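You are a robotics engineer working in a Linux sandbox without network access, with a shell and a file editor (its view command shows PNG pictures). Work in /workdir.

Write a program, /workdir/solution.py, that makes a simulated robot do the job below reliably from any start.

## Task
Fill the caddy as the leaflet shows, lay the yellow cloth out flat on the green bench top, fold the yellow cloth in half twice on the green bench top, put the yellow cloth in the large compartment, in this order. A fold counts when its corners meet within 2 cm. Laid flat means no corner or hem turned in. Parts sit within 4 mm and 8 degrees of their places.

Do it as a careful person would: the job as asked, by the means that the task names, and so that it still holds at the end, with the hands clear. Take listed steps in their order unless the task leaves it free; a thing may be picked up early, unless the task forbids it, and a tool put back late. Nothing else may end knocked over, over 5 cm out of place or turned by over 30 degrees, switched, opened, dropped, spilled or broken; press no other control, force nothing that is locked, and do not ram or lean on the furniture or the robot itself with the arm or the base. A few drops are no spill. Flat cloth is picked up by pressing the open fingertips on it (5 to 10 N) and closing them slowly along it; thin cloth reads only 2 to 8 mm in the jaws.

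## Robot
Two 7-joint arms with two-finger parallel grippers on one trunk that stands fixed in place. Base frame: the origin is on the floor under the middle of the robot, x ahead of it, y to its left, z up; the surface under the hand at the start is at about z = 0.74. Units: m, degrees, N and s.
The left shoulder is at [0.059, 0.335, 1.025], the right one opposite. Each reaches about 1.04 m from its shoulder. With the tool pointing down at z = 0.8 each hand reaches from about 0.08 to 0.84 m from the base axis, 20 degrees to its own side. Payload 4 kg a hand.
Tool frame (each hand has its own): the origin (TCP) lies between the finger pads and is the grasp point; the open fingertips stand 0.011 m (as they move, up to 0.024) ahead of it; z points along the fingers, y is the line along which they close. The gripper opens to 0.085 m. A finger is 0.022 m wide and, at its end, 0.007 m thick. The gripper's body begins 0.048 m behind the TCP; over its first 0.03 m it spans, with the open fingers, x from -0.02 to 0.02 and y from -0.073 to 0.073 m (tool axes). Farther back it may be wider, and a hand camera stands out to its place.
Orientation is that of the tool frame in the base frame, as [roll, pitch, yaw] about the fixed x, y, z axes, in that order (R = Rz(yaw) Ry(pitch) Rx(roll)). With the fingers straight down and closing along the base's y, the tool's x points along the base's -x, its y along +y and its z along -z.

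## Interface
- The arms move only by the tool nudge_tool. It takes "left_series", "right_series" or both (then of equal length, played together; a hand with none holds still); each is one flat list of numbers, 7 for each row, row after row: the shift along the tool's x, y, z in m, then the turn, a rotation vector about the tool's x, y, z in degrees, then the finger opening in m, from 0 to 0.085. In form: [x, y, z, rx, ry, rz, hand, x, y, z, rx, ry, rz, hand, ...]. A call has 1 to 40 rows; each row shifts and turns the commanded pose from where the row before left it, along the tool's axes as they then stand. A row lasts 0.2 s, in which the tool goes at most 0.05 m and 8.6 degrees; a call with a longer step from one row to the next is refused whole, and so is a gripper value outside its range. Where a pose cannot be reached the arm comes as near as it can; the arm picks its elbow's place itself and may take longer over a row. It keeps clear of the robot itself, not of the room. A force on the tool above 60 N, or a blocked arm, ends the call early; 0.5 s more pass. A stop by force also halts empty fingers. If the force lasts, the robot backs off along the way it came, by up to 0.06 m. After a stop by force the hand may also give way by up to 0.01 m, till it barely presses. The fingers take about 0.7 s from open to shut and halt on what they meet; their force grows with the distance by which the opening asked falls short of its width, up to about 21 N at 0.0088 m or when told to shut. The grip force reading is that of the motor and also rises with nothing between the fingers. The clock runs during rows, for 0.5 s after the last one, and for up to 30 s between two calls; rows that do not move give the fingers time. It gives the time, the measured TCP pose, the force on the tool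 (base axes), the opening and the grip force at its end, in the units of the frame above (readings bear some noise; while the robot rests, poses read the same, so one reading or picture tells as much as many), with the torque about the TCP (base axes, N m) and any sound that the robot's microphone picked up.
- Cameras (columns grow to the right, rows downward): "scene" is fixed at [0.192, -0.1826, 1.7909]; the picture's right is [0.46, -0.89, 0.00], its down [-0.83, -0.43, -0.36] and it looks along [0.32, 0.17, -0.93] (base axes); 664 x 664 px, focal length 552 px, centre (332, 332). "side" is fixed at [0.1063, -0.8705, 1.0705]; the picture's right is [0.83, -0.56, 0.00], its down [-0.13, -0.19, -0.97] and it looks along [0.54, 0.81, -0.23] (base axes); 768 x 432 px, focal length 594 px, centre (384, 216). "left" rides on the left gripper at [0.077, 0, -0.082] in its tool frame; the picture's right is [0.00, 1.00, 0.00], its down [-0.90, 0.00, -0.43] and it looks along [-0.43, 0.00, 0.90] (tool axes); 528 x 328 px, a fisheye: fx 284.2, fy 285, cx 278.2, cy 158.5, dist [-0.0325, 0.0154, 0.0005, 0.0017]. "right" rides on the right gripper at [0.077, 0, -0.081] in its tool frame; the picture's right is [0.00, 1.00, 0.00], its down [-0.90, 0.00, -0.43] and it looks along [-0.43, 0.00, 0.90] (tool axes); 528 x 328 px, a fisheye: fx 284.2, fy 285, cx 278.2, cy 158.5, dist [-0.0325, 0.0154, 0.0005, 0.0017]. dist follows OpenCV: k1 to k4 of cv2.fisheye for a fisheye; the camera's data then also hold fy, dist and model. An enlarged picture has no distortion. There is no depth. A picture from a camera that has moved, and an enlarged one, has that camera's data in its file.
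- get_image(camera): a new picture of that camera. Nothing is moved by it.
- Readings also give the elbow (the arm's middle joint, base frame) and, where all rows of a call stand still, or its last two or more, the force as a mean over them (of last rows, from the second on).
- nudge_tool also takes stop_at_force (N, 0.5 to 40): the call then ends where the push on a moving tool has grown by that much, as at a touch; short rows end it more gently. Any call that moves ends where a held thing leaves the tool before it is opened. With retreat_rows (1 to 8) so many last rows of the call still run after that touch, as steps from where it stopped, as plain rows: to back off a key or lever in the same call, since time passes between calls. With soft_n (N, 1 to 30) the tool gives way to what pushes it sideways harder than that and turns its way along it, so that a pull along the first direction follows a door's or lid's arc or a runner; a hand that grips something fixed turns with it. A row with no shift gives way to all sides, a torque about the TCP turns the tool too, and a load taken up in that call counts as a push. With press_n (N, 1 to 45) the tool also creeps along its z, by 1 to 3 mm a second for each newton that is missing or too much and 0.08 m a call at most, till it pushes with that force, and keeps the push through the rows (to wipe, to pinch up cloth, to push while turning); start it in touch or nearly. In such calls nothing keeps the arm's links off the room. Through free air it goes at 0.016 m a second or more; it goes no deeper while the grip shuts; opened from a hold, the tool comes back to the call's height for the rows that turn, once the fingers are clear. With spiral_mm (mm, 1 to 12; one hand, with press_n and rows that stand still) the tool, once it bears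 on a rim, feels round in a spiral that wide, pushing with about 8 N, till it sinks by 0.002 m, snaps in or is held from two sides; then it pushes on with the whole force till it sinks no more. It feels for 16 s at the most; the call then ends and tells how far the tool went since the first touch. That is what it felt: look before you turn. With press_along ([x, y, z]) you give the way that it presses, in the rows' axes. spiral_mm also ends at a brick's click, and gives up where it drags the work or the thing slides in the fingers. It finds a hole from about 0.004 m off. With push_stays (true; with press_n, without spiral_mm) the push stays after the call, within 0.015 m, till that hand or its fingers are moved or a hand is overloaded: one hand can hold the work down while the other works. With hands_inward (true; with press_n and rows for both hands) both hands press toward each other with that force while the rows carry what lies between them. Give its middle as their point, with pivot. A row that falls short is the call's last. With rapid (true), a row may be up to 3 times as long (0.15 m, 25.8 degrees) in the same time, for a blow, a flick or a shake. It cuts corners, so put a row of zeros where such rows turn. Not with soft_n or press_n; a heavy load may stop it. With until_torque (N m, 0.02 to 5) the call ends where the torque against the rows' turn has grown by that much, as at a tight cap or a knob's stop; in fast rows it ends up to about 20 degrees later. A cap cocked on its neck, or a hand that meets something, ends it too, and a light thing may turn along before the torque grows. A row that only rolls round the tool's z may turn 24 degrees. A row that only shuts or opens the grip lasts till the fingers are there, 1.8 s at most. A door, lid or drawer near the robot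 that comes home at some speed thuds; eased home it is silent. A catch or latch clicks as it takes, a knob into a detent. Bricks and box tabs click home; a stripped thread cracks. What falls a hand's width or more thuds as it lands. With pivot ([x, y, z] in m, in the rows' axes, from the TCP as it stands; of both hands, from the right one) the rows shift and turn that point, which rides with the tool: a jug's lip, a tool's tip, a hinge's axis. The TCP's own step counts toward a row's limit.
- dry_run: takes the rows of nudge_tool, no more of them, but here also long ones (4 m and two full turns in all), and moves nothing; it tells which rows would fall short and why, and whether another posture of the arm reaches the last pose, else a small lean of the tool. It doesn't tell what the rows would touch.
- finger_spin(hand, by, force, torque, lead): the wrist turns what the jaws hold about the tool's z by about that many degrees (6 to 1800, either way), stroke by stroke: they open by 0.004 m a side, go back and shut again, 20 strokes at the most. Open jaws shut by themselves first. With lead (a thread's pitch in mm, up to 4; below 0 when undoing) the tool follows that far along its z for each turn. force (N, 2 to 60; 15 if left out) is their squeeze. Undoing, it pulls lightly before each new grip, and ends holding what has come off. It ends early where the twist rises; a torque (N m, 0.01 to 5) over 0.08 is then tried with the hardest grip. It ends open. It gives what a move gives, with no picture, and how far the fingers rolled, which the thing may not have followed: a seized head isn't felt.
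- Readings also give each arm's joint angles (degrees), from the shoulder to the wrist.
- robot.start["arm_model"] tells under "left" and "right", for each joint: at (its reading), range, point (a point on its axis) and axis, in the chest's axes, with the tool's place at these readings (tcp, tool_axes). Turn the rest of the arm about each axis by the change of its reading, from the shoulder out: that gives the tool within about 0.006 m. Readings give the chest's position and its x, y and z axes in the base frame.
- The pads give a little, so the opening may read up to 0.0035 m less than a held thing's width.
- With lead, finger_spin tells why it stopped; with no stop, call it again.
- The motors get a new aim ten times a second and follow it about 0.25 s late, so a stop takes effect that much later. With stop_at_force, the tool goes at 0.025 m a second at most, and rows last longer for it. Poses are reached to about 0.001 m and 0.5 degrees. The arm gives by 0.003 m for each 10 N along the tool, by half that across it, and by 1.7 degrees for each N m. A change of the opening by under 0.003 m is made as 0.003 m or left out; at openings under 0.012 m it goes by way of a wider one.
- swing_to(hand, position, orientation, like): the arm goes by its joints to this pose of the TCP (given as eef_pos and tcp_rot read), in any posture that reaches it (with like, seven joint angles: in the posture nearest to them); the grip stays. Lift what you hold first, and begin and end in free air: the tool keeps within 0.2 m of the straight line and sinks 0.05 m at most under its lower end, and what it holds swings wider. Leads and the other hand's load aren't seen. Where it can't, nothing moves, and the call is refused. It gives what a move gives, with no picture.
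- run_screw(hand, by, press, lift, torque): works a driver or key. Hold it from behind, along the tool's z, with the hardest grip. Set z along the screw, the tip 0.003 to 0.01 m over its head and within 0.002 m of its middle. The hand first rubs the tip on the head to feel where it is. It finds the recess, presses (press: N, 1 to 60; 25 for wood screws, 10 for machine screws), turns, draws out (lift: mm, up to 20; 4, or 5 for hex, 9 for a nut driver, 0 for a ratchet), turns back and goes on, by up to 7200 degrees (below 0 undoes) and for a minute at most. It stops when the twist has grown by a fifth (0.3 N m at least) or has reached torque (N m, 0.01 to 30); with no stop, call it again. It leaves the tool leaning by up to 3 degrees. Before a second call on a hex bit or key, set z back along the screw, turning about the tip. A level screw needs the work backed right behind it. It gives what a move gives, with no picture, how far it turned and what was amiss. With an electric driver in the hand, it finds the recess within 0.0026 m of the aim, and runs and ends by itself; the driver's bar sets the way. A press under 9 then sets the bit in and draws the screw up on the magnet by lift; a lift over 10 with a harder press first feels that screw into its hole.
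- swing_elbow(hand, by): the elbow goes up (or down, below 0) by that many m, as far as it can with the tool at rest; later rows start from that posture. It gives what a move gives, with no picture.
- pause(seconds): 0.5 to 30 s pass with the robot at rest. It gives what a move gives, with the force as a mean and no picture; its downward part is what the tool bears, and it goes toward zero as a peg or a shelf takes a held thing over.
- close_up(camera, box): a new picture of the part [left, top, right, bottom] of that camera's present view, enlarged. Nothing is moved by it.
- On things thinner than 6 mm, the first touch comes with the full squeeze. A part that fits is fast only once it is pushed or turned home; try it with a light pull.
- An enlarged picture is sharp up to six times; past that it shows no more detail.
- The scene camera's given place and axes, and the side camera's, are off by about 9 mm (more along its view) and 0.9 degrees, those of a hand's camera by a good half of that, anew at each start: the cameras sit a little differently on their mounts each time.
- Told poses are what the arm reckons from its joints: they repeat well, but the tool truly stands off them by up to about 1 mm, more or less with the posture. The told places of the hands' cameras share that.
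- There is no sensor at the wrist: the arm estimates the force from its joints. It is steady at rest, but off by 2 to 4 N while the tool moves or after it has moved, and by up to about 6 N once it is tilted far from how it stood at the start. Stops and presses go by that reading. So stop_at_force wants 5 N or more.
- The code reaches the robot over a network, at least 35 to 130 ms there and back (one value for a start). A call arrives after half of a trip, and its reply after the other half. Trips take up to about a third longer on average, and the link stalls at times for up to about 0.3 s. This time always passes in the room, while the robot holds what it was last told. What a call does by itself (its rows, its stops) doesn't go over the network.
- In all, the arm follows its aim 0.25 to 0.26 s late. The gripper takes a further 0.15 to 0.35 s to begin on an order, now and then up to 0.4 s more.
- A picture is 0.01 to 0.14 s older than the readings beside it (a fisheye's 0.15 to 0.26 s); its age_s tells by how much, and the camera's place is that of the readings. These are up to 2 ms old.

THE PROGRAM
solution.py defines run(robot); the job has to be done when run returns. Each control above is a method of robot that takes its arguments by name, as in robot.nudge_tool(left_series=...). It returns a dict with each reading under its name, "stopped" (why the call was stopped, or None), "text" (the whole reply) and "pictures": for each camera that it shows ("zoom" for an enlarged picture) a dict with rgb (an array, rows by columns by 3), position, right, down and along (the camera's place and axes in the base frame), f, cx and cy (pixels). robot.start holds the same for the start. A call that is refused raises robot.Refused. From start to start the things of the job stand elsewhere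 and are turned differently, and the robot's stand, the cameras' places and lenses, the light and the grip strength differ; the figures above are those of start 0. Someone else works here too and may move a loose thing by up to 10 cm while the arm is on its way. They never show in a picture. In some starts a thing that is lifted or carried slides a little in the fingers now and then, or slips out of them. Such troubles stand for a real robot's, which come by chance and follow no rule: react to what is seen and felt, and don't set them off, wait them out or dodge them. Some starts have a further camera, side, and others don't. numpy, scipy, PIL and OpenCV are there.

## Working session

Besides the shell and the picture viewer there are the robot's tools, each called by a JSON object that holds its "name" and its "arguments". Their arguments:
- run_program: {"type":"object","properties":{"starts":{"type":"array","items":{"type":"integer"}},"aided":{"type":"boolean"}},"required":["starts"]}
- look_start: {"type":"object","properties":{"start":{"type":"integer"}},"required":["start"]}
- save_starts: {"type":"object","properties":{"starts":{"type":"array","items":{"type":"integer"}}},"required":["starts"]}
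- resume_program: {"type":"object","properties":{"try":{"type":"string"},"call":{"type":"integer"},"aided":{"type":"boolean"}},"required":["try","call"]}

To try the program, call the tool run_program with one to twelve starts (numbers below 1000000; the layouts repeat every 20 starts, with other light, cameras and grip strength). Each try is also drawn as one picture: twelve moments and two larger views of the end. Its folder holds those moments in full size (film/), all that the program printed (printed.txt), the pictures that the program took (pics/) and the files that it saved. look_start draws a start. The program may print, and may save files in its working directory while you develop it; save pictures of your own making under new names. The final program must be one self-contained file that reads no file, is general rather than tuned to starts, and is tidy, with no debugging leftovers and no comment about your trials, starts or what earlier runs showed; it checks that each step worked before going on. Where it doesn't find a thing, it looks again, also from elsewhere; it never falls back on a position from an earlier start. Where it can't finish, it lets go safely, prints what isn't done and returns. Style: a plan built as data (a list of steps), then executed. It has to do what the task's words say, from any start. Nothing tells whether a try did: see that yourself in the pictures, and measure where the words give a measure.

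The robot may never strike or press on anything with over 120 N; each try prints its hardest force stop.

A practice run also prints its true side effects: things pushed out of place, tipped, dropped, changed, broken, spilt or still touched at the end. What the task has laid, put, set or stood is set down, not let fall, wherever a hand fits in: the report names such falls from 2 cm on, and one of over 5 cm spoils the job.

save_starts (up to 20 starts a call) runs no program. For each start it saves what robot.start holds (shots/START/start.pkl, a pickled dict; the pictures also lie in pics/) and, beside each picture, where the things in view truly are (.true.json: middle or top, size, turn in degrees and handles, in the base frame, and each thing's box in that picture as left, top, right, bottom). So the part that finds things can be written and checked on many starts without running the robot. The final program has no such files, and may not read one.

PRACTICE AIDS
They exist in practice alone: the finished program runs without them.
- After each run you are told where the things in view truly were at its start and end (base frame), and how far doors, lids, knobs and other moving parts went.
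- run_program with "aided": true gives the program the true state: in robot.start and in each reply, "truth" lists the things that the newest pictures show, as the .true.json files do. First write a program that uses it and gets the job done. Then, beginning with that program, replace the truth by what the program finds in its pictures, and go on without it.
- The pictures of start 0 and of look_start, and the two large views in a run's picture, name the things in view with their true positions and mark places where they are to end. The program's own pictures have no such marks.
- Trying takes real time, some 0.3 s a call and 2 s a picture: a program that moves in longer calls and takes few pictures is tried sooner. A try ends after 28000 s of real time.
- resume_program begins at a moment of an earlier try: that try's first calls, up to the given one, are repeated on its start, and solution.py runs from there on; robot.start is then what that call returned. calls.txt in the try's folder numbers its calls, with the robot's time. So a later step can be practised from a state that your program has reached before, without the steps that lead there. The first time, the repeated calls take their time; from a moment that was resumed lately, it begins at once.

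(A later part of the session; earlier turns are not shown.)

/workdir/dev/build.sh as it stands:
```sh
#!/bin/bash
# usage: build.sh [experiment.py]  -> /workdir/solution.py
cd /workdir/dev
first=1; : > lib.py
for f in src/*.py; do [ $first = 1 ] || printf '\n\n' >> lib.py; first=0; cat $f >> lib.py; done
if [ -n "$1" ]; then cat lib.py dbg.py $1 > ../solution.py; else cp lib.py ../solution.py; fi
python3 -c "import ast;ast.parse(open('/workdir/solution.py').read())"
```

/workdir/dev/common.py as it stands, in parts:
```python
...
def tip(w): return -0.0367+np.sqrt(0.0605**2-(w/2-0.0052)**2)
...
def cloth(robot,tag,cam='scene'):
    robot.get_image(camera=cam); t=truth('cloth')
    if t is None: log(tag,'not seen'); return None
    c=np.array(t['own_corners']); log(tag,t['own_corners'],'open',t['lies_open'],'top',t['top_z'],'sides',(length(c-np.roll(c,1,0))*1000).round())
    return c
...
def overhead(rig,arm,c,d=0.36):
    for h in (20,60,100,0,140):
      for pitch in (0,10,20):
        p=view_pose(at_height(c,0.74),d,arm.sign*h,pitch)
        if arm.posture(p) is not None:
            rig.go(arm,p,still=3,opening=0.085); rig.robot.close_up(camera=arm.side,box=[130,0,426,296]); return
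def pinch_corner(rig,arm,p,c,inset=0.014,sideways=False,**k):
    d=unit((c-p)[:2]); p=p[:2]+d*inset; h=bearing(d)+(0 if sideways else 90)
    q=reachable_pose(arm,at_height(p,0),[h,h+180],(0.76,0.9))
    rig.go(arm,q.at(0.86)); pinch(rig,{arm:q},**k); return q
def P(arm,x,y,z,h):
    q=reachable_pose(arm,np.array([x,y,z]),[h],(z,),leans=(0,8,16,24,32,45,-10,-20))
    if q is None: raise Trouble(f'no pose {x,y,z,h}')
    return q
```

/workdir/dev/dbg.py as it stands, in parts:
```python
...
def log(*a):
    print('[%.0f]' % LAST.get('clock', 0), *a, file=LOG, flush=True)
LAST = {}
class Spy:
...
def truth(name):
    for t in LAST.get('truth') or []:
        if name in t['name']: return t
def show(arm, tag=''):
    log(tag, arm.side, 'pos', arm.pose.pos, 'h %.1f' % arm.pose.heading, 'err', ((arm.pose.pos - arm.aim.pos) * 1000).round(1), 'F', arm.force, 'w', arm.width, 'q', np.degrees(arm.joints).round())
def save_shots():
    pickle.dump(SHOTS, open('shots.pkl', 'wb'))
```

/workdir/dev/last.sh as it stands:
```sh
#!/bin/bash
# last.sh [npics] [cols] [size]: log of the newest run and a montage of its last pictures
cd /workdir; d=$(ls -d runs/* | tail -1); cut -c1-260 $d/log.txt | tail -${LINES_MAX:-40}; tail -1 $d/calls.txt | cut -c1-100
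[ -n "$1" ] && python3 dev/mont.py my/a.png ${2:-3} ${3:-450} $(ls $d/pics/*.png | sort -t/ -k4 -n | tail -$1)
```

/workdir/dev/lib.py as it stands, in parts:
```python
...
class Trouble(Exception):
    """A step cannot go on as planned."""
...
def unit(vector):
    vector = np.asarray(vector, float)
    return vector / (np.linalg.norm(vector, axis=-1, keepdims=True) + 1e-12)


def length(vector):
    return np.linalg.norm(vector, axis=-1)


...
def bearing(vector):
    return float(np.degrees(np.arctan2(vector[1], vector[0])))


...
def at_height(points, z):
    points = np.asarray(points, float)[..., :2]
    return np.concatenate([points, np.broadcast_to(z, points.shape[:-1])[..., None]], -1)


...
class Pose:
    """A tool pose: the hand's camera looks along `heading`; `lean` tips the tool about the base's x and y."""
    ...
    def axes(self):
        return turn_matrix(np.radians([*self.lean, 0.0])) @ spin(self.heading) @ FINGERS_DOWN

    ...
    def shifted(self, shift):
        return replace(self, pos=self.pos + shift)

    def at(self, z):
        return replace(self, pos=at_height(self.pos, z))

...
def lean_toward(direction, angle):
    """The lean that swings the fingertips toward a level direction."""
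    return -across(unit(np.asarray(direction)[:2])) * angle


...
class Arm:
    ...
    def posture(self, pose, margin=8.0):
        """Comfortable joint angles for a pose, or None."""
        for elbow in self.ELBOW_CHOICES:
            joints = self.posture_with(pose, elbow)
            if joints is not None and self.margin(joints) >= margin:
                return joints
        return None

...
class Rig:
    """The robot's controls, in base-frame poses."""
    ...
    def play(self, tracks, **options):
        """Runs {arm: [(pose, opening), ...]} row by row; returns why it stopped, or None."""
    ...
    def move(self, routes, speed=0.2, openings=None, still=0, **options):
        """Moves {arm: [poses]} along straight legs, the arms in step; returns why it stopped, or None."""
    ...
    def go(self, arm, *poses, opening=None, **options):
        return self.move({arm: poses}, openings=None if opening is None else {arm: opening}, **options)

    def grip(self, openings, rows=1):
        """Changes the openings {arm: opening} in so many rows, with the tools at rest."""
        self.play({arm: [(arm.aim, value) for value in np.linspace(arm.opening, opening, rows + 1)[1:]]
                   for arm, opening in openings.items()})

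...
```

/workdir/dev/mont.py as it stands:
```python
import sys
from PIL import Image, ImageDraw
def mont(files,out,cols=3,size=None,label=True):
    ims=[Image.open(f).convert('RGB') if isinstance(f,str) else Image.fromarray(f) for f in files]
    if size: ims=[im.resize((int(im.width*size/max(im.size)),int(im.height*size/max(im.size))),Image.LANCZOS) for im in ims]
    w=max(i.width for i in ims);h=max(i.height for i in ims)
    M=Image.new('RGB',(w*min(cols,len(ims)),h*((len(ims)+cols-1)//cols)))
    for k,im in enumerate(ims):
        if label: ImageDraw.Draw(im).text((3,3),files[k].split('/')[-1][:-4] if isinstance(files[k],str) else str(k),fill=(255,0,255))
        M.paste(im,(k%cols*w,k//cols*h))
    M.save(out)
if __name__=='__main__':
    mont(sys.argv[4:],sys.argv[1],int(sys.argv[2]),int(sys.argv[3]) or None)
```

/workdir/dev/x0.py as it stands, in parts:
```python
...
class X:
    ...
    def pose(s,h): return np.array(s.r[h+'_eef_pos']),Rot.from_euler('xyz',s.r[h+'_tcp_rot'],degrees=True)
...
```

```bash
cd /workdir; cat dev/common.py > dev/e6.py; cat >> dev/e6.py <<'EOF'
def hand(robot,arm,box=[190,170,366,328]): robot.close_up(camera=arm.side,box=box)
def run(robot):
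  robot=Spy(robot); rig=Rig(robot); L,R=rig.left,rig.right
  L.opening=0
  try:
    C=np.array(truth('cloth')['own_corners']); c=np.array(truth('cloth')['centre'])
    rig.go(R,Pose(np.array([0.42,-0.55,1.02]),-110),Pose(np.array([0.5,-0.1,0.95]),-110))
    k=3; n=0.29
    q=pinch_corner(rig,R,C[k],C[k]+[-1,0.3,0],inset=0.012)
    rig.go(R,q.at(0.82),still=2); hand(robot,R); hand(robot,L)
    y=(n-0.025)/2
    rig.move({L:[P(L,0.6,0.18+y,1.06,180)],R:[P(R,0.6,0.18-y,1.06,-180)]},speed=0.15,still=5)
    show(L);show(R)
    cloth(robot,'hang'); cloth(robot,'hang','side');hand(robot,R); hand(robot,L)
  finally: save_shots()
EOF
dev/build.sh e6.py; sed -n '50,58p' runs/013_start0/calls.txt
```

```text
50 126.0 s nudge_tool
51 131.7 s nudge_tool
52 131.8 s get_image
53 131.8 s get_image
54 139.2 s nudge_tool
55 139.2 s get_image
56 145.2 s nudge_tool
57 145.3 s close_up
58 150.6 s nudge_tool
```

{"name": "resume_program", "arguments": {"try": "013_start0", "call": 55, "aided": true}}

```text
start 0: the program ran to its end; ended at 158 s after 12 calls; force stops 0; side effects: caddy brush black on the floor; caddy dauber on the floor; caddy tin on the floor; polish cloth is still touched; picture: runs/014_start0/film.png
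truly, at the start (base frame, m): wooden caddy middle [0.602, -0.34, 0.755], turned 97.0 degrees; divider middle [0.385, 0.171, 0.758], turned -89.0 degrees; cream shoe brush middle [0.63, -0.097, 0.759], turned 122.0 degrees; black shoe brush middle [0.472, 0.231, 0.759], turned -76.0 degrees; round dauber middle [0.569, 0.365, 0.758], turned 64.0 degrees; red wax tin middle [0.533, 0.113, 0.752], turned -120.0 degrees; yellow cloth middle [0.663, 0.229, 0.763], its own corners [[0.652, 0.242, 0.741], [0.665, 0.139, 0.741], [0.658, 0.328, 0.757], [0.635, 0.34, 0.741]], 21% lying open; green bench top top [0.68, -0.1, 0.74], turned -90.0 degrees; large compartment top [0.544, -0.348, 0.746], turned 97.0 degrees
truly, at the end (base frame, m): wooden caddy middle [0.602, -0.34, 0.755], turned 97.0 degrees; divider middle [0.414, 0.332, 0.758], turned -89.0 degrees; cream shoe brush middle [0.631, -0.097, 0.759], turned 121.0 degrees; round dauber middle [0.271, 0.933, 0.017], turned 158.0 degrees; red wax tin middle [0.287, 0.566, 0.012], turned -48.0 degrees; yellow cloth middle [0.556, 0.297, 0.847], its own corners [[0.61, 0.314, 1.045], [0.587, 0.365, 0.788], [0.476, 0.206, 0.741], [0.602, 0.357, 0.769]], 16% lying open; green bench top top [0.68, -0.1, 0.74], turned -90.0 degrees; large compartment top [0.544, -0.348, 0.746], turned 97.0 degrees; shoe care set leaflet middle [0.909, -0.103, 0.873], turned -89.0 degrees
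```

```bash
cd /workdir; dev/last.sh 6 3 450
```

```text
[152] pinched right pos [0.5931 0.2113 0.767 ] h -106.6 err [0. 0. 0.] F [-1.46 -0.2   6.19] w 0.0 q [ 36.  70. -30.  47.  35.  53.  12.]
[158]  left pos [0.6003 0.3132 1.0603] h 179.9 err [0.3 0.7 0.3] F [-1.96  1.39 -0.89] w 0.0016 q [ -9.  35. -23.  58.  13.  90. -10.]
[158]  right pos [0.6009 0.0486 1.0561] h 179.7 err [ 0.9  1.1 -3.9] F [-0.68  1.55  0.67] w 0.0 q [ 30.  49. -20.  32.  16.  93. -40.]
[158] hang [[0.61, 0.314, 1.045], [0.578, 0.361, 0.787], [0.476, 0.206, 0.741], [0.596, 0.356, 0.768]] open 0.16 top 1.049 sides [281. 264. 191. 194.]
[158] hang [[0.61, 0.314, 1.045], [0.582, 0.363, 0.788], [0.476, 0.206, 0.741], [0.597, 0.356, 0.769]] open 0.16 top 1.049 sides [279. 263. 195. 195.]
67 157.9 s close_up
```

View /workdir/my/a.png

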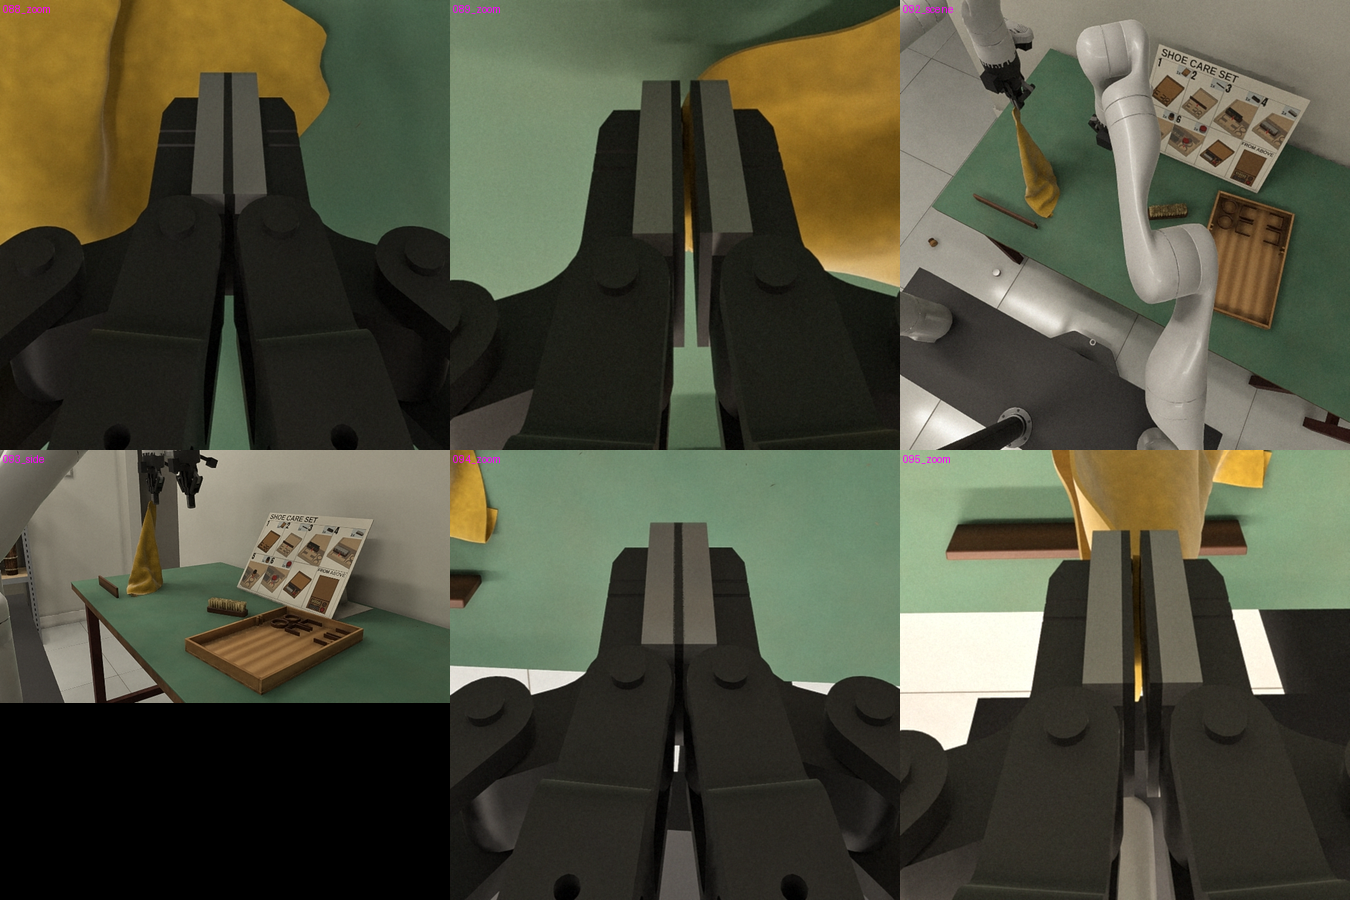

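```bash
cd /workdir; cat >> dev/common.py <<'EOF'
def hand(robot,arm,box=[190,170,366,328]): robot.close_up(camera=arm.side,box=box)
EOF
cat dev/common.py > dev/e6.py; cat >> dev/e6.py <<'EOF'
def run(robot):
  robot=Spy(robot); rig=Rig(robot); L,R=rig.left,rig.right
  L.opening=0
  try:
    h=L.aim.heading
    rig.go(L,P(L,0.60,0.04,1.22,h),speed=0.12,still=6); cloth(robot,'hang')
    rig.go(L,P(L,0.60,0.06,1.15,h),P(L,0.60,0.42,0.90,h),speed=0.12,still=2)
    C=cloth(robot,'laid'); c=np.array(truth('cloth')['centre'])
    rig.go(R,Pose(np.array([0.42,-0.55,1.02]),-110),Pose(np.array([0.5,-0.1,0.95]),-110))
    overhead(rig,R,C[2],0.25)
    q=pinch_corner(rig,R,C[2],C[0],inset=0.014)
    rig.go(R,q.at(0.82),still=2); hand(robot,R)
    y=0.37/2
    rig.move({L:[P(L,0.68,0.2+y,1.0,180)],R:[P(R,0.68,0.2-y,1.0,-180)]},speed=0.15,still=5)
    show(L);show(R)
    cloth(robot,'hang','side')
    rig.move({L:[P(L,0.66,0.2+y,0.96,180),P(L,0.46,0.2+y,0.775,180)],R:[P(R,0.66,0.2-y,0.96,-180),P(R,0.46,0.2-y,0.775,-180)]},speed=0.12,still=2)
    rig.grip({R:0.03}); rig.go(R,R.aim.shifted([0,-0.03,0.1]))
    C=cloth(robot,'laid'); overhead(rig,R,np.array([0.55,0.17,0]),0.36)
  finally: save_shots()
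EOF
dev/build.sh e6.py
```

```text
(no output)
```

{"name": "resume_program", "arguments": {"try": "011_start0", "call": 53, "aided": true}}

```text
start 0: the program ran to its end; ended at 179 s after 20 calls; force stops 0; side effects: caddy brush black on the floor; caddy dauber on the floor; caddy tin on the floor; polish cloth is still touched; picture: runs/015_start0/film.png
truly, at the start (base frame, m): wooden caddy middle [0.602, -0.34, 0.755], turned 97.0 degrees; divider middle [0.385, 0.171, 0.758], turned -89.0 degrees; cream shoe brush middle [0.63, -0.097, 0.759], turned 122.0 degrees; black shoe brush middle [0.472, 0.231, 0.759], turned -76.0 degrees; round dauber middle [0.569, 0.365, 0.758], turned 64.0 degrees; red wax tin middle [0.533, 0.113, 0.752], turned -120.0 degrees; yellow cloth middle [0.663, 0.229, 0.763], its own corners [[0.652, 0.242, 0.741], [0.665, 0.139, 0.741], [0.658, 0.328, 0.757], [0.635, 0.34, 0.741]], 21% lying open; green bench top top [0.68, -0.1, 0.74], turned -90.0 degrees; large compartment top [0.544, -0.348, 0.746], turned 97.0 degrees
truly, at the end (base frame, m): wooden caddy middle [0.602, -0.34, 0.755], turned 97.0 degrees; divider middle [0.414, 0.332, 0.758], turned -89.0 degrees; cream shoe brush middle [0.631, -0.097, 0.759], turned 121.0 degrees; round dauber middle [0.271, 0.933, 0.017], turned 158.0 degrees; red wax tin middle [0.287, 0.566, 0.012], turned -48.0 degrees; yellow cloth middle [0.575, 0.346, 0.751], its own corners [[0.47, 0.386, 0.761], [0.655, 0.359, 0.742], [0.626, 0.201, 0.746], [0.66, 0.299, 0.747]], 28% lying open; green bench top top [0.68, -0.1, 0.74], turned -90.0 degrees; large compartment top [0.544, -0.348, 0.746], turned 97.0 degrees
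```

```bash
cd /workdir; dev/last.sh 6 3 450
```

```text
[135] hang [[0.613, 0.038, 1.207], [0.582, 0.082, 0.945], [0.536, 0.061, 0.803], [0.64, 0.082, 0.919]] open 0.11 top 1.207 sides [293. 267. 151. 157.]
[141] laid [[0.61, 0.421, 0.885], [0.598, 0.252, 0.741], [0.604, 0.116, 0.744], [0.633, 0.194, 0.753]] open 0.29 top 0.89 sides [264. 222. 136.  84.]
[162] pinched right pos [0.606  0.1319 0.7657] h 178.6 err [0. 0. 0.] F [-0.98 -0.51  6.31] w 0.0 q [ 31.  68. -28.  48.  30.  61. -55.]
[167]  left pos [0.6803 0.385  1.0008] h 179.7 err [0.3 0.  0.8] F [-1.1   1.24 -0.76] w 0.0016 q [-11.  48. -18.  43.  14.  90.  -1.]
[167]  right pos [0.6801 0.0164 0.9945] h -179.7 err [ 0.1  1.4 -5.5] F [-0.51  2.06  0.37] w 0.0 q [ 25.  60. -28.  20.  26.  94. -34.]
[167] hang [[0.69, 0.386, 0.986], [0.65, 0.332, 0.741], [0.605, 0.195, 0.746], [0.661, 0.259, 0.746]] open 0.21 top 0.99 sides [273. 254. 144.  85.]
[173] laid [[0.47, 0.386, 0.761], [0.655, 0.359, 0.742], [0.626, 0.201, 0.746], [0.66, 0.299, 0.747]] open 0.28 top 0.784 sides [209. 188. 161. 104.]
73 179.2 s close_up
```

View /workdir/my/a.png

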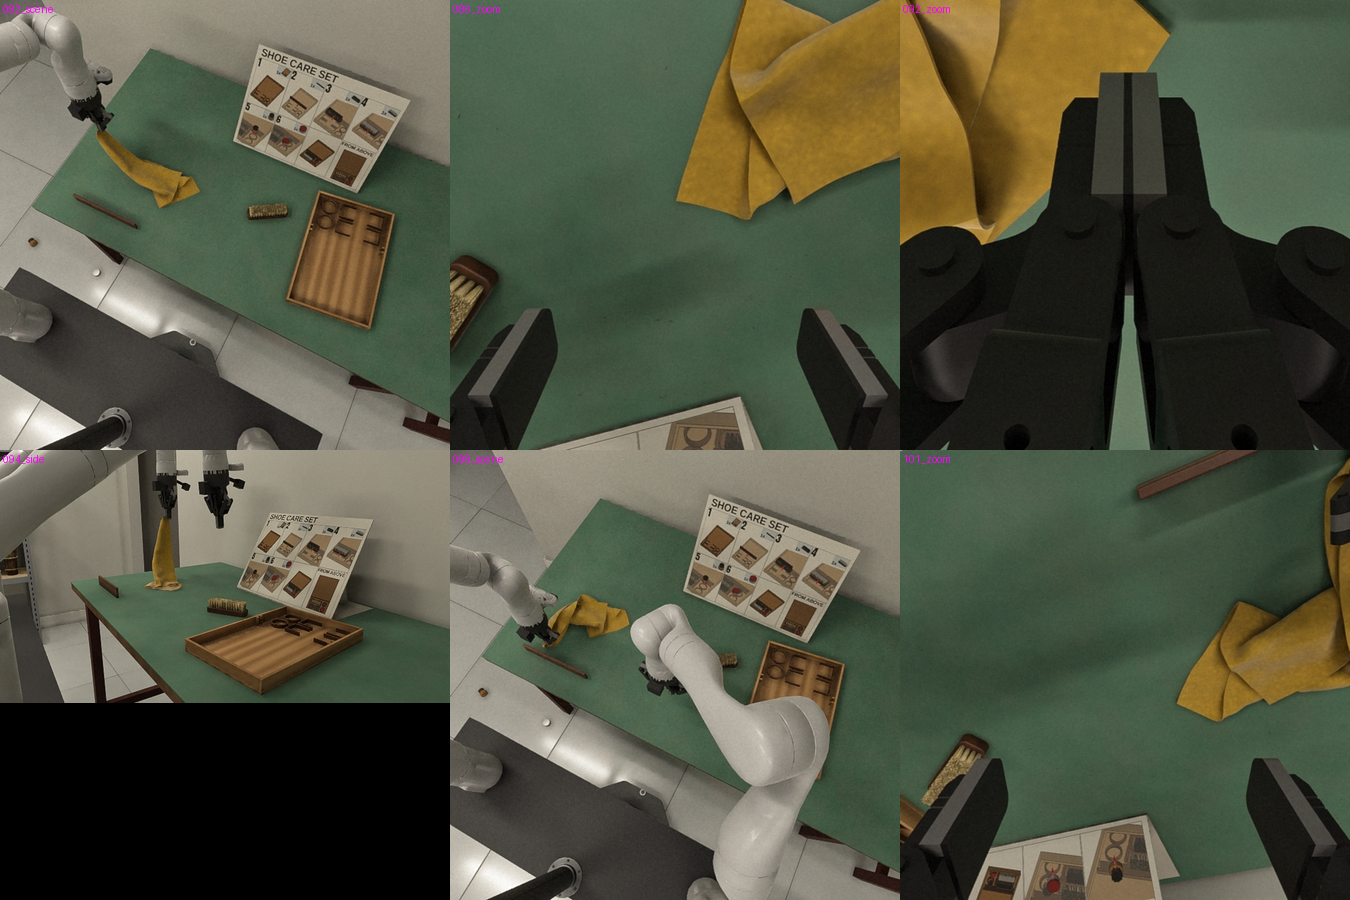

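```bash
cd /workdir; sed -n '54,62p' runs/015_start0/calls.txt; cat dev/common.py > dev/e6.py; cat >> dev/e6.py <<'EOF'
def run(robot):
  robot=Spy(robot); rig=Rig(robot); L,R=rig.left,rig.right
  L.opening=0
  def corners():
      robot.get_image(camera='side'); return np.array(truth('cloth')['own_corners'])
  try:
    for inset,side,op,f,rows in ((0.028,False,0.035,7,6),(0.022,True,0.030,7,6),(0.022,False,0.030,7,8),(0.014,False,0.035,10,8),(0.03,True,0.04,7,8)):
        C=corners(); d=unit((C[0]-C[2])[:2])
        q=pinch_corner(rig,R,C[2],C[0],inset=inset,sideways=side,opening=op,force=f,rows=rows)
        rig.go(R,q.at(0.80).shifted([0,-0.01,0]),still=2); hand(robot,R,[210,150,346,286]); C2=corners()
        log(inset,side,op,f,'w',R.width,'corner in tool',(R.pose.axes.T@(C2[2]-R.pose.pos)*1000).round())
        rig.go(R,q.at(0.768).shifted([0,-0.01,0])); rig.grip({R:0.035},3); rig.go(R,q.at(0.83),still=2); hand(robot,R,[170,70,386,286])
        log('moved',((corners()[2]-C[2])*1000).round())
  finally: save_shots()
EOF
dev/build.sh e6.py
```

```text
54 135.2 s nudge_tool
55 135.2 s get_image
56 141.2 s nudge_tool
57 141.2 s get_image
58 146.4 s nudge_tool
59 150.2 s nudge_tool
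60 150.2 s close_up
61 155.3 s nudge_tool
62 157.2 s nudge_tool
```

{"name": "resume_program", "arguments": {"try": "015_start0", "call": 60, "aided": true}}

```text
start 0: the program ran to its end; ended at 232 s after 60 calls; force stops 0; side effects: caddy brush black on the floor; caddy dauber on the floor; caddy tin on the floor; polish cloth is still touched; picture: runs/016_start0/film.png
truly, at the start (base frame, m): wooden caddy middle [0.602, -0.34, 0.755], turned 97.0 degrees; divider middle [0.385, 0.171, 0.758], turned -89.0 degrees; cream shoe brush middle [0.63, -0.097, 0.759], turned 122.0 degrees; black shoe brush middle [0.472, 0.231, 0.759], turned -76.0 degrees; round dauber middle [0.569, 0.365, 0.758], turned 64.0 degrees; red wax tin middle [0.533, 0.113, 0.752], turned -120.0 degrees; yellow cloth middle [0.663, 0.229, 0.763], its own corners [[0.652, 0.242, 0.741], [0.665, 0.139, 0.741], [0.658, 0.328, 0.757], [0.635, 0.34, 0.741]], 21% lying open; green bench top top [0.68, -0.1, 0.74], turned -90.0 degrees; large compartment top [0.544, -0.348, 0.746], turned 97.0 degrees
truly, at the end (base frame, m): wooden caddy middle [0.602, -0.34, 0.755], turned 97.0 degrees; divider middle [0.414, 0.332, 0.758], turned -89.0 degrees; cream shoe brush middle [0.631, -0.097, 0.759], turned 121.0 degrees; round dauber middle [0.271, 0.933, 0.017], turned 158.0 degrees; red wax tin middle [0.287, 0.566, 0.012], turned -48.0 degrees; yellow cloth middle [0.582, 0.284, 0.768], its own corners [[0.61, 0.421, 0.886], [0.607, 0.264, 0.741], [0.609, 0.12, 0.748], [0.645, 0.21, 0.744]], 30% lying open; green bench top top [0.68, -0.1, 0.74], turned -90.0 degrees; large compartment top [0.544, -0.348, 0.746], turned 97.0 degrees; shoe care set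 leaflet middle [0.909, -0.103, 0.873], turned -89.0 degrees
```

```bash
cd /workdir; dev/last.sh; python3 dev/mont.py my/a.png 4 330 $(ls $(ls -d runs/* | tail -1)/pics/*zoom.png | tail -10)
```

```text
[162] pinched right pos [0.6058 0.1439 0.766 ] h 179.1 err [0. 0. 0.] F [-0.3   0.08  6.4 ] w 0.0 q [ 32.  70. -28.  44.  30.  63. -54.]
[163] 0.028 False 0.035 7 w 0.0 corner in tool [-7.  9. 49.]
[168] moved [-5. -6.  0.]
[176] pinched right pos [0.5984 0.1327 0.7658] h -91.9 err [0. 0. 0.] F [-1.57  0.37  6.75] w 0.0 q [ 28.  70. -40.  49.  42.  63.  29.]
[177] 0.022 True 0.03 7 w 0.0 corner in tool [-13.  10.  53.]
[181] moved [-3.  2.  0.]
[189] pinched right pos [0.5984 0.1334 0.7657] h 177.4 err [0. 0. 0.] F [-0.93 -0.47  6.61] w 0.0 q [ 32.  67. -25.  49.  27.  60. -56.]
[190] 0.022 False 0.03 7 w 0.0 corner in tool [-3.  4. 52.]
[195] moved [ 2. 13.  0.]
[206] pinched right pos [0.6    0.1403 0.7655] h 177.6 err [0. 0. 0.] F [-0.53 -2.24  9.62] w 0.0016 q [ 33.  68. -25.  47.  26.  61. -55.]
[207] 0.014 False 0.035 10 w 0.0016 corner in tool [-2. -0. 20.]
[212] moved [ 1. -2.  8.]
[227] pinched right pos [0.6019 0.1544 0.7661] h -92.2 err [0. 0. 0.] F [-0.71  0.8   6.86] w 0.0 q [ 31.  72. -36.  43.  38.  65.  31.]
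[228] 0.03 True 0.04 7 w 0.0 corner in tool [-24.  19.  47.]
[232] moved [10. -3. -4.]
120 232.3 s get_image
```

View /workdir/my/a.png

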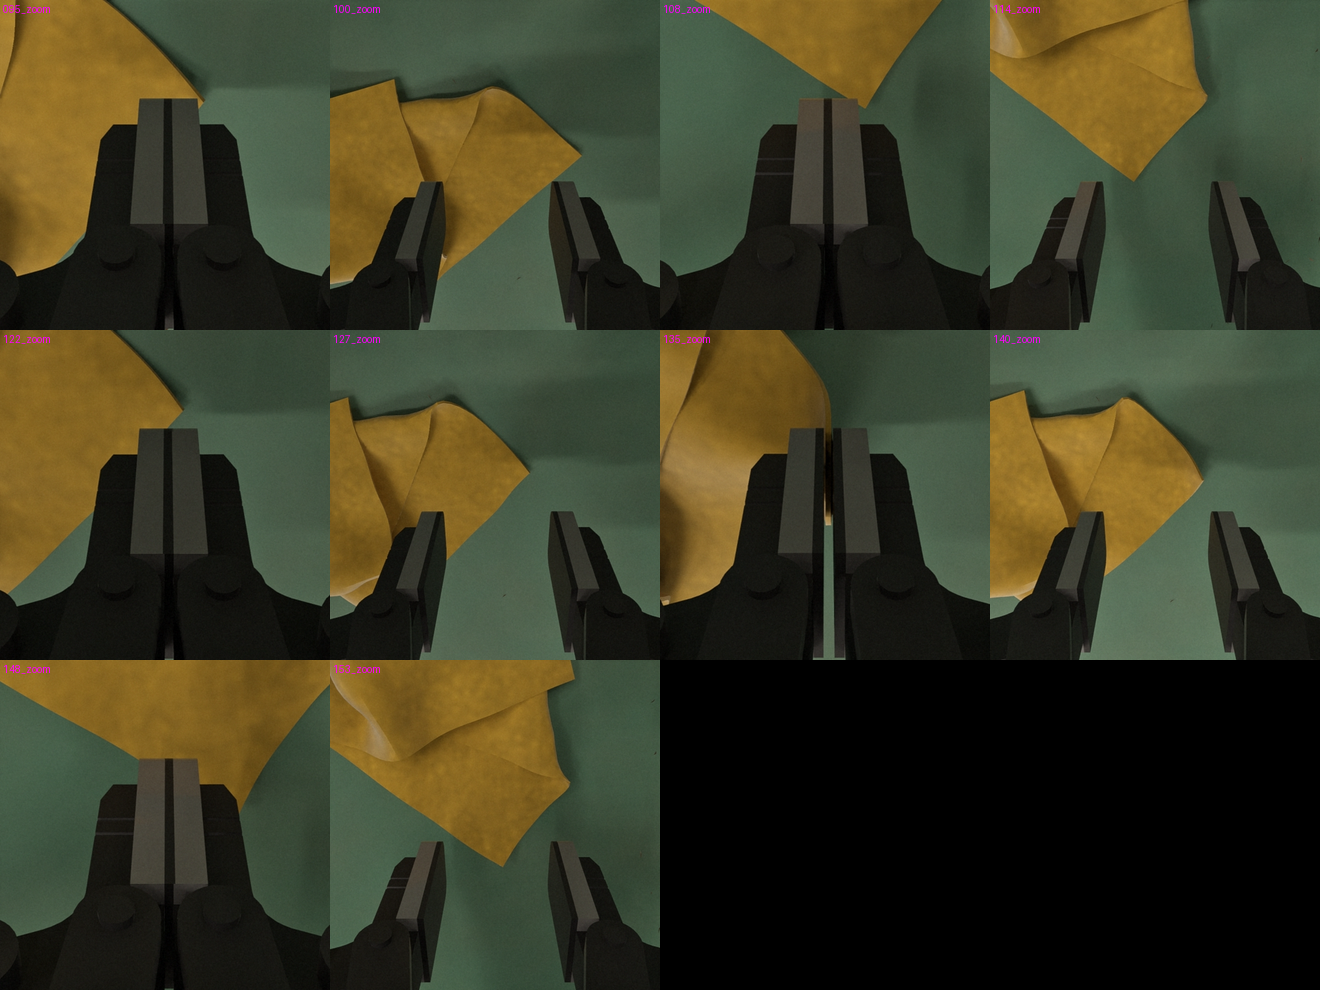

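```bash
cd /workdir; cat dev/common.py > dev/e6.py; cat >> dev/e6.py <<'EOF'
def run(robot):
  robot=Spy(robot); rig=Rig(robot); L,R=rig.left,rig.right
  L.opening=0
  def corners():
      robot.close_up(camera='right',box=[170,70,386,286]); return np.array(truth('cloth')['own_corners'])
  try:
    C=np.array(truth('cloth')['own_corners'])
    for inset,tilt,op,f,rows in ((0.012,5,0.04,8,6),(0.035,0,0.055,8,8),(0.012,0,0.045,10,6),(0.012,12,0.04,8,6),(0.030,0,0.045,10,8)):
        d=unit((C[0]-C[2])[:2]); lean=lean_toward(d,tilt)
        q=Pose(at_height(C[2][:2]+d*inset,0.74),bearing(d)+90,lean); q=q.shifted(-q.axes[:,2]*tip(op)+[0,0,0.004+op/2*np.sin(np.radians(tilt))])
        rig.go(R,q.shifted([0,0,0.03]),q,opening=op,speed=0.2)
        rig.play({R:[(q,op)]*4}); z0=R.pose.pos[2]
        rig.play({R:[(q,op)]*5},press_n=f); log('pressed',z0,R.pose.pos[2],R.force,LAST['clock'])
        rig.play({R:[(R.aim,w) for w in np.linspace(op,0,rows+1)[1:]]+[(R.aim,0.0)]*1},press_n=f); log('closed',R.pose.pos[2],R.force,R.width)
        rig.go(R,q.shifted([0,-0.01,0.03]),still=1); C2=corners()
        log(inset,tilt,op,f,'w',R.width,'corner in tool',(R.pose.axes.T@(C2[2]-R.pose.pos)*1000).round())
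        rig.go(R,q.shifted([0,-0.012,0.002])); rig.grip({R:op},2); rig.go(R,q.shifted([0,-0.02,0.04]),still=1); C2=corners()
        log('moved',((C2[2]-C[2])*1000).round(),C2[2][2]); C=C2
  finally: save_shots()
EOF
dev/build.sh e6.py
```

```text
(no output)
```

{"name": "resume_program", "arguments": {"try": "015_start0", "call": 61, "aided": true}}

```text
start 0: the program crashed; ended at 215 s after 40 calls; force stops 0; side effects: caddy brush black on the floor; caddy dauber on the floor; caddy tin on the floor; polish cloth is still touched; picture: runs/017_start0/film.png
truly, at the start (base frame, m): wooden caddy middle [0.602, -0.34, 0.755], turned 97.0 degrees; divider middle [0.385, 0.171, 0.758], turned -89.0 degrees; cream shoe brush middle [0.63, -0.097, 0.759], turned 122.0 degrees; black shoe brush middle [0.472, 0.231, 0.759], turned -76.0 degrees; round dauber middle [0.569, 0.365, 0.758], turned 64.0 degrees; red wax tin middle [0.533, 0.113, 0.752], turned -120.0 degrees; yellow cloth middle [0.663, 0.229, 0.763], its own corners [[0.652, 0.242, 0.741], [0.665, 0.139, 0.741], [0.658, 0.328, 0.757], [0.635, 0.34, 0.741]], 21% lying open; green bench top top [0.68, -0.1, 0.74], turned -90.0 degrees; large compartment top [0.544, -0.348, 0.746], turned 97.0 degrees
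truly, at the end (base frame, m): wooden caddy middle [0.602, -0.34, 0.755], turned 97.0 degrees; divider middle [0.414, 0.332, 0.758], turned -89.0 degrees; cream shoe brush middle [0.631, -0.097, 0.759], turned 121.0 degrees; round dauber middle [0.271, 0.933, 0.017], turned 158.0 degrees; red wax tin middle [0.287, 0.566, 0.012], turned -48.0 degrees; yellow cloth middle [0.579, 0.287, 0.764], its own corners [[0.61, 0.421, 0.886], [0.597, 0.267, 0.741], [0.627, 0.119, 0.741], [0.647, 0.228, 0.741]], 30% lying open; green bench top top [0.68, -0.1, 0.74], turned -90.0 degrees; large compartment top [0.544, -0.348, 0.746], turned 97.0 degrees; shoe care set leaflet middle [0.909, -0.103, 0.873], turned -89.0 degrees
Traceback (most recent call last):
  File "solution.py", line 486, in run
    rig.go(R,q.shifted([0,0,0.03]),q,opening=op,speed=0.2)
    ~~~~~~^^^^^^^^^^^^^^^^^^^^^^^^^^^^^^^^^^^^^^^^^^^^^^^^
  File "solution.py", line 295, in go
    return self.move({arm: poses}, openings=None if opening is None else {arm: opening}, **options)
           ~~~~~~~~~^^^^^^^^^^^^^^^^^^^^^^^^^^^^^^^^^^^^^^^^^^^^^^^^^^^^^^^^^^^^^^^^^^^^^^^^^^^^^^^
  File "solution.py", line 285, in move
    raise Trouble(f"the {arm.side} arm cannot reach {np.round(goal.pos, 3)}")
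<run_path>.Trouble: the right arm cannot reach [0.625 0.149 0.795]
```

```bash
cd /workdir; dev/last.sh; python3 dev/mont.py my/a.png 4 330 $(ls $(ls -d runs/* | tail -1)/pics/*zoom.png | sort -t/ -k4 -n| tail -10)
```

```text
[160] pressed 0.7677 0.7639 [-2.37 -0.22  4.86] 159.9
[168] closed 0.7649 [0.2  1.12 8.06] 0.0029
[169] 0.012 5 0.04 8 w 0.0019 corner in tool [-3. -0. 16.]
[172] moved [-3. -6.  4.] 0.748
[176] pressed 0.7614 0.7612 [-0.07  0.05  7.55] 176.1
[180] closed 0.766 [-1.19  1.67  8.6 ] 0.0024
[181] 0.035 0 0.055 8 w 0.0024 corner in tool [-0.  2. 27.]
[185] moved [11.  3. -7.] 0.741
[189] pressed 0.7624 0.7618 [-1.1   1.02  8.16] 189.2
[197] closed 0.7653 [-0.22  1.44 10.28] 0.0084
[198] 0.012 0 0.045 10 w 0.0079 corner in tool [ 1.  3. 24.]
[202] moved [  3. -11.   0.] 0.741
[206] pressed 0.7693 0.7666 [-0.89 -1.23  5.76] 205.7
[209] closed 0.7644 [ 0.14 -2.4   7.1 ] 0.0019
[210] 0.012 12 0.04 8 w 0.0019 corner in tool [-7.  0. 24.]
[215] moved [12. 17.  0.] 0.741
101 214.8 s close_up
```

View /workdir/my/a.png

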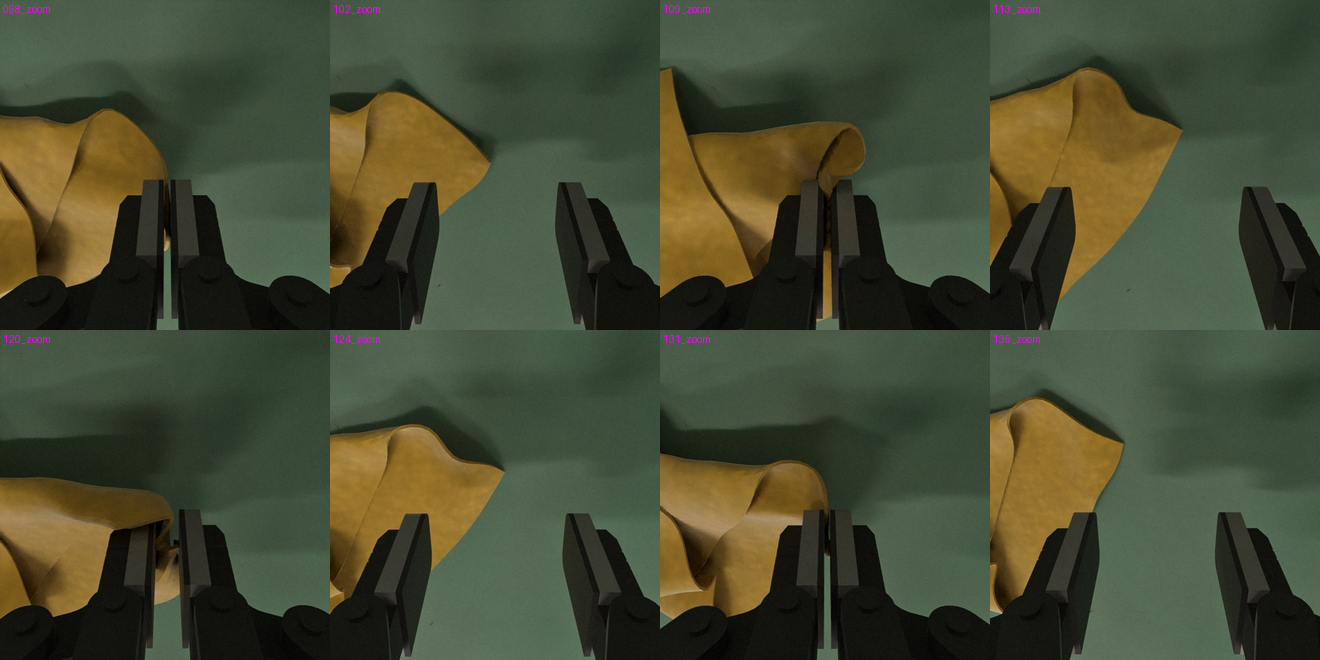

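```bash
cd /workdir; sed -n '62,68p' runs/017_start0/calls.txt; cat >> dev/common.py <<'EOF'
def tip_pose(arm,p,d,inset=0.012,tilt=5,op=0.04):
    c=[]
    for h in (90,-90):
        q=Pose(at_height(p[:2]+d*inset,0.74),bearing(d)+h,lean_toward(d,tilt)); q=q.shifted(-q.axes[:,2]*tip(op)+[0,0,0.001+op/2*np.sin(np.radians(abs(tilt)))])
        j=arm.posture(q); 
        if j is not None: c.append((abs(j[6]),q))
    if not c: raise Trouble('no tip pose')
    return min(c,key=lambda t:t[0])[1]
def nip(rig,qs,op=0.04,f=8,rows=6):
    rig.move({a:[q.shifted([0,0,0.035]),q] for a,q in qs.items()},openings={a:op for a in qs},speed=0.2)
    rig.play({a:[(q,op)]*5+[(q,w) for w in np.linspace(op,0,rows+1)[1:]]+[(q,0.0)] for a,q in qs.items()},press_n=f)
    for a in qs: show(a,'nipped')
EOF
cat dev/common.py > dev/e6.py; cat >> dev/e6.py <<'EOF'
def run(robot):
  robot=Spy(robot); rig=Rig(robot); L,R=rig.left,rig.right
  L.opening=R.opening=0
  try:
    y=0.38/2
    rig.move({L:[P(L,0.68,0.2+y,1.0,180)],R:[P(R,0.68,0.2-y,1.0,-180)]},speed=0.15,still=5)
    show(L);show(R)
    cloth(robot,'hang','side'); cloth(robot,'hang')
    rig.move({L:[P(L,0.66,0.2+y,0.96,180),P(L,0.46,0.2+y,0.775,180)],R:[P(R,0.66,0.2-y,0.96,-180),P(R,0.46,0.2-y,0.775,-180)]},speed=0.12,still=2)
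    rig.grip({R:0.03}); rig.go(R,R.aim.shifted([0,-0.03,0.1]))
    C=cloth(robot,'laid'); overhead(rig,R,np.array([0.55,0.17,0]),0.36)
  finally: save_shots()
EOF
dev/build.sh e6.py
```

```text
62 157.0 s nudge_tool
63 158.3 s nudge_tool
64 159.9 s nudge_tool
65 167.8 s nudge_tool
66 168.8 s nudge_tool
67 168.8 s close_up
68 169.6 s nudge_tool
```

{"name": "resume_program", "arguments": {"try": "017_start0", "call": 67, "aided": true}}

```text
start 0: the program ran to its end; ended at 185 s after 9 calls; force stops 0; side effects: caddy brush black on the floor; caddy dauber on the floor; caddy tin on the floor; polish cloth is still touched; picture: runs/018_start0/film.png
truly, at the start (base frame, m): wooden caddy middle [0.602, -0.34, 0.755], turned 97.0 degrees; divider middle [0.385, 0.171, 0.758], turned -89.0 degrees; cream shoe brush middle [0.63, -0.097, 0.759], turned 122.0 degrees; black shoe brush middle [0.472, 0.231, 0.759], turned -76.0 degrees; round dauber middle [0.569, 0.365, 0.758], turned 64.0 degrees; red wax tin middle [0.533, 0.113, 0.752], turned -120.0 degrees; yellow cloth middle [0.663, 0.229, 0.763], its own corners [[0.652, 0.242, 0.741], [0.665, 0.139, 0.741], [0.658, 0.328, 0.757], [0.635, 0.34, 0.741]], 21% lying open; green bench top top [0.68, -0.1, 0.74], turned -90.0 degrees; large compartment top [0.544, -0.348, 0.746], turned 97.0 degrees
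truly, at the end (base frame, m): wooden caddy middle [0.602, -0.34, 0.755], turned 97.0 degrees; divider middle [0.414, 0.332, 0.758], turned -89.0 degrees; cream shoe brush middle [0.631, -0.097, 0.759], turned 121.0 degrees; round dauber middle [0.271, 0.933, 0.017], turned 158.0 degrees; red wax tin middle [0.287, 0.566, 0.012], turned -48.0 degrees; yellow cloth middle [0.452, 0.197, 0.75], its own corners [[0.47, 0.39, 0.76], [0.5, 0.159, 0.741], [0.463, 0.011, 0.754], [0.497, 0.121, 0.743]], 31% lying open; green bench top top [0.68, -0.1, 0.74], turned -90.0 degrees; large compartment top [0.544, -0.348, 0.746], turned 97.0 degrees
```

```bash
cd /workdir; dev/last.sh 4 2 500
```

```text
[172]  left pos [0.68   0.3907 1.0003] h -179.8 err [0.  0.7 0.3] F [-0.7   1.69  0.21] w 0.0016 q [-12.  48. -18.  42.  13.  91.  -1.]
[172]  right pos [0.6788 0.0101 1.    ] h 179.8 err [-1.2  0.1  0. ] F [-0.26  1.01  0.06] w 0.0019 q [ 24.  59. -26.  22.  24.  93. -34.]
[172] hang [[0.69, 0.391, 0.985], [0.674, 0.156, 0.917], [0.678, 0.011, 0.984], [0.701, 0.112, 0.946]] open 0.27 top 0.989 sides [282. 245. 160. 110.]
[172] hang [[0.69, 0.391, 0.985], [0.673, 0.156, 0.917], [0.678, 0.011, 0.984], [0.701, 0.112, 0.946]] open 0.27 top 0.989 sides [282. 245. 160. 110.]
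[179] laid [[0.47, 0.39, 0.76], [0.5, 0.159, 0.741], [0.463, 0.011, 0.754], [0.497, 0.121, 0.743]] open 0.31 top 0.77 sides [271. 234. 153. 116.]
76 185.0 s close_up
```

View /workdir/my/a.png

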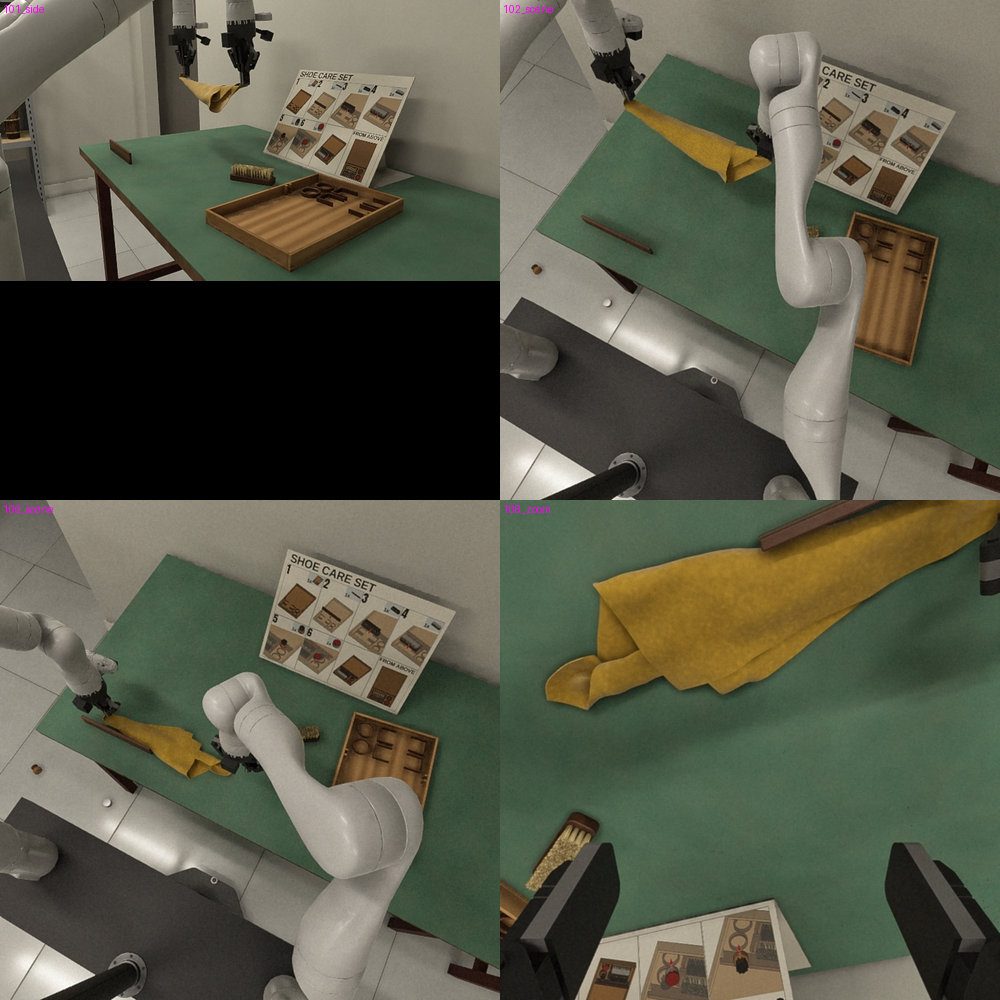

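```bash
cd /workdir; cat dev/common.py > dev/e6.py; cat >> dev/e6.py <<'EOF'
def run(robot):
  robot=Spy(robot); rig=Rig(robot); L,R=rig.left,rig.right
  L.opening=0
  try:
    C=np.array(truth('cloth')['own_corners']); d=unit(np.array([-0.55,0.83]))
    q=tip_pose(R,C[3],d,tilt=10)
    rig.go(R,q.at(0.83),opening=0.04,still=2); hand(robot,R,[170,70,386,286])
    nip(rig,{R:q})
    rig.go(R,q.at(0.82),still=1); hand(robot,R,[170,70,386,286])
    y=0.24/2
    rig.move({L:[P(L,0.62,0.2+y,1.08,180)],R:[P(R,0.62,0.2-y,1.08,-180)]},speed=0.15,still=4)
    cloth(robot,'hang','side'); hand(robot,R,[0,0,528,328])
    for k in range(7):
        rig.go(L,L.aim.shifted([0,0.008,0]),still=3); log('gap %.3f'%length(L.pose.pos-R.pose.pos),L.force,R.force,L.width,R.width)
        if abs(L.force[1]-R.force[1])>8: break
    cloth(robot,'hang','side'); cloth(robot,'hang')
  finally: save_shots()
EOF
dev/build.sh e6.py
```

```text
(no output)
```

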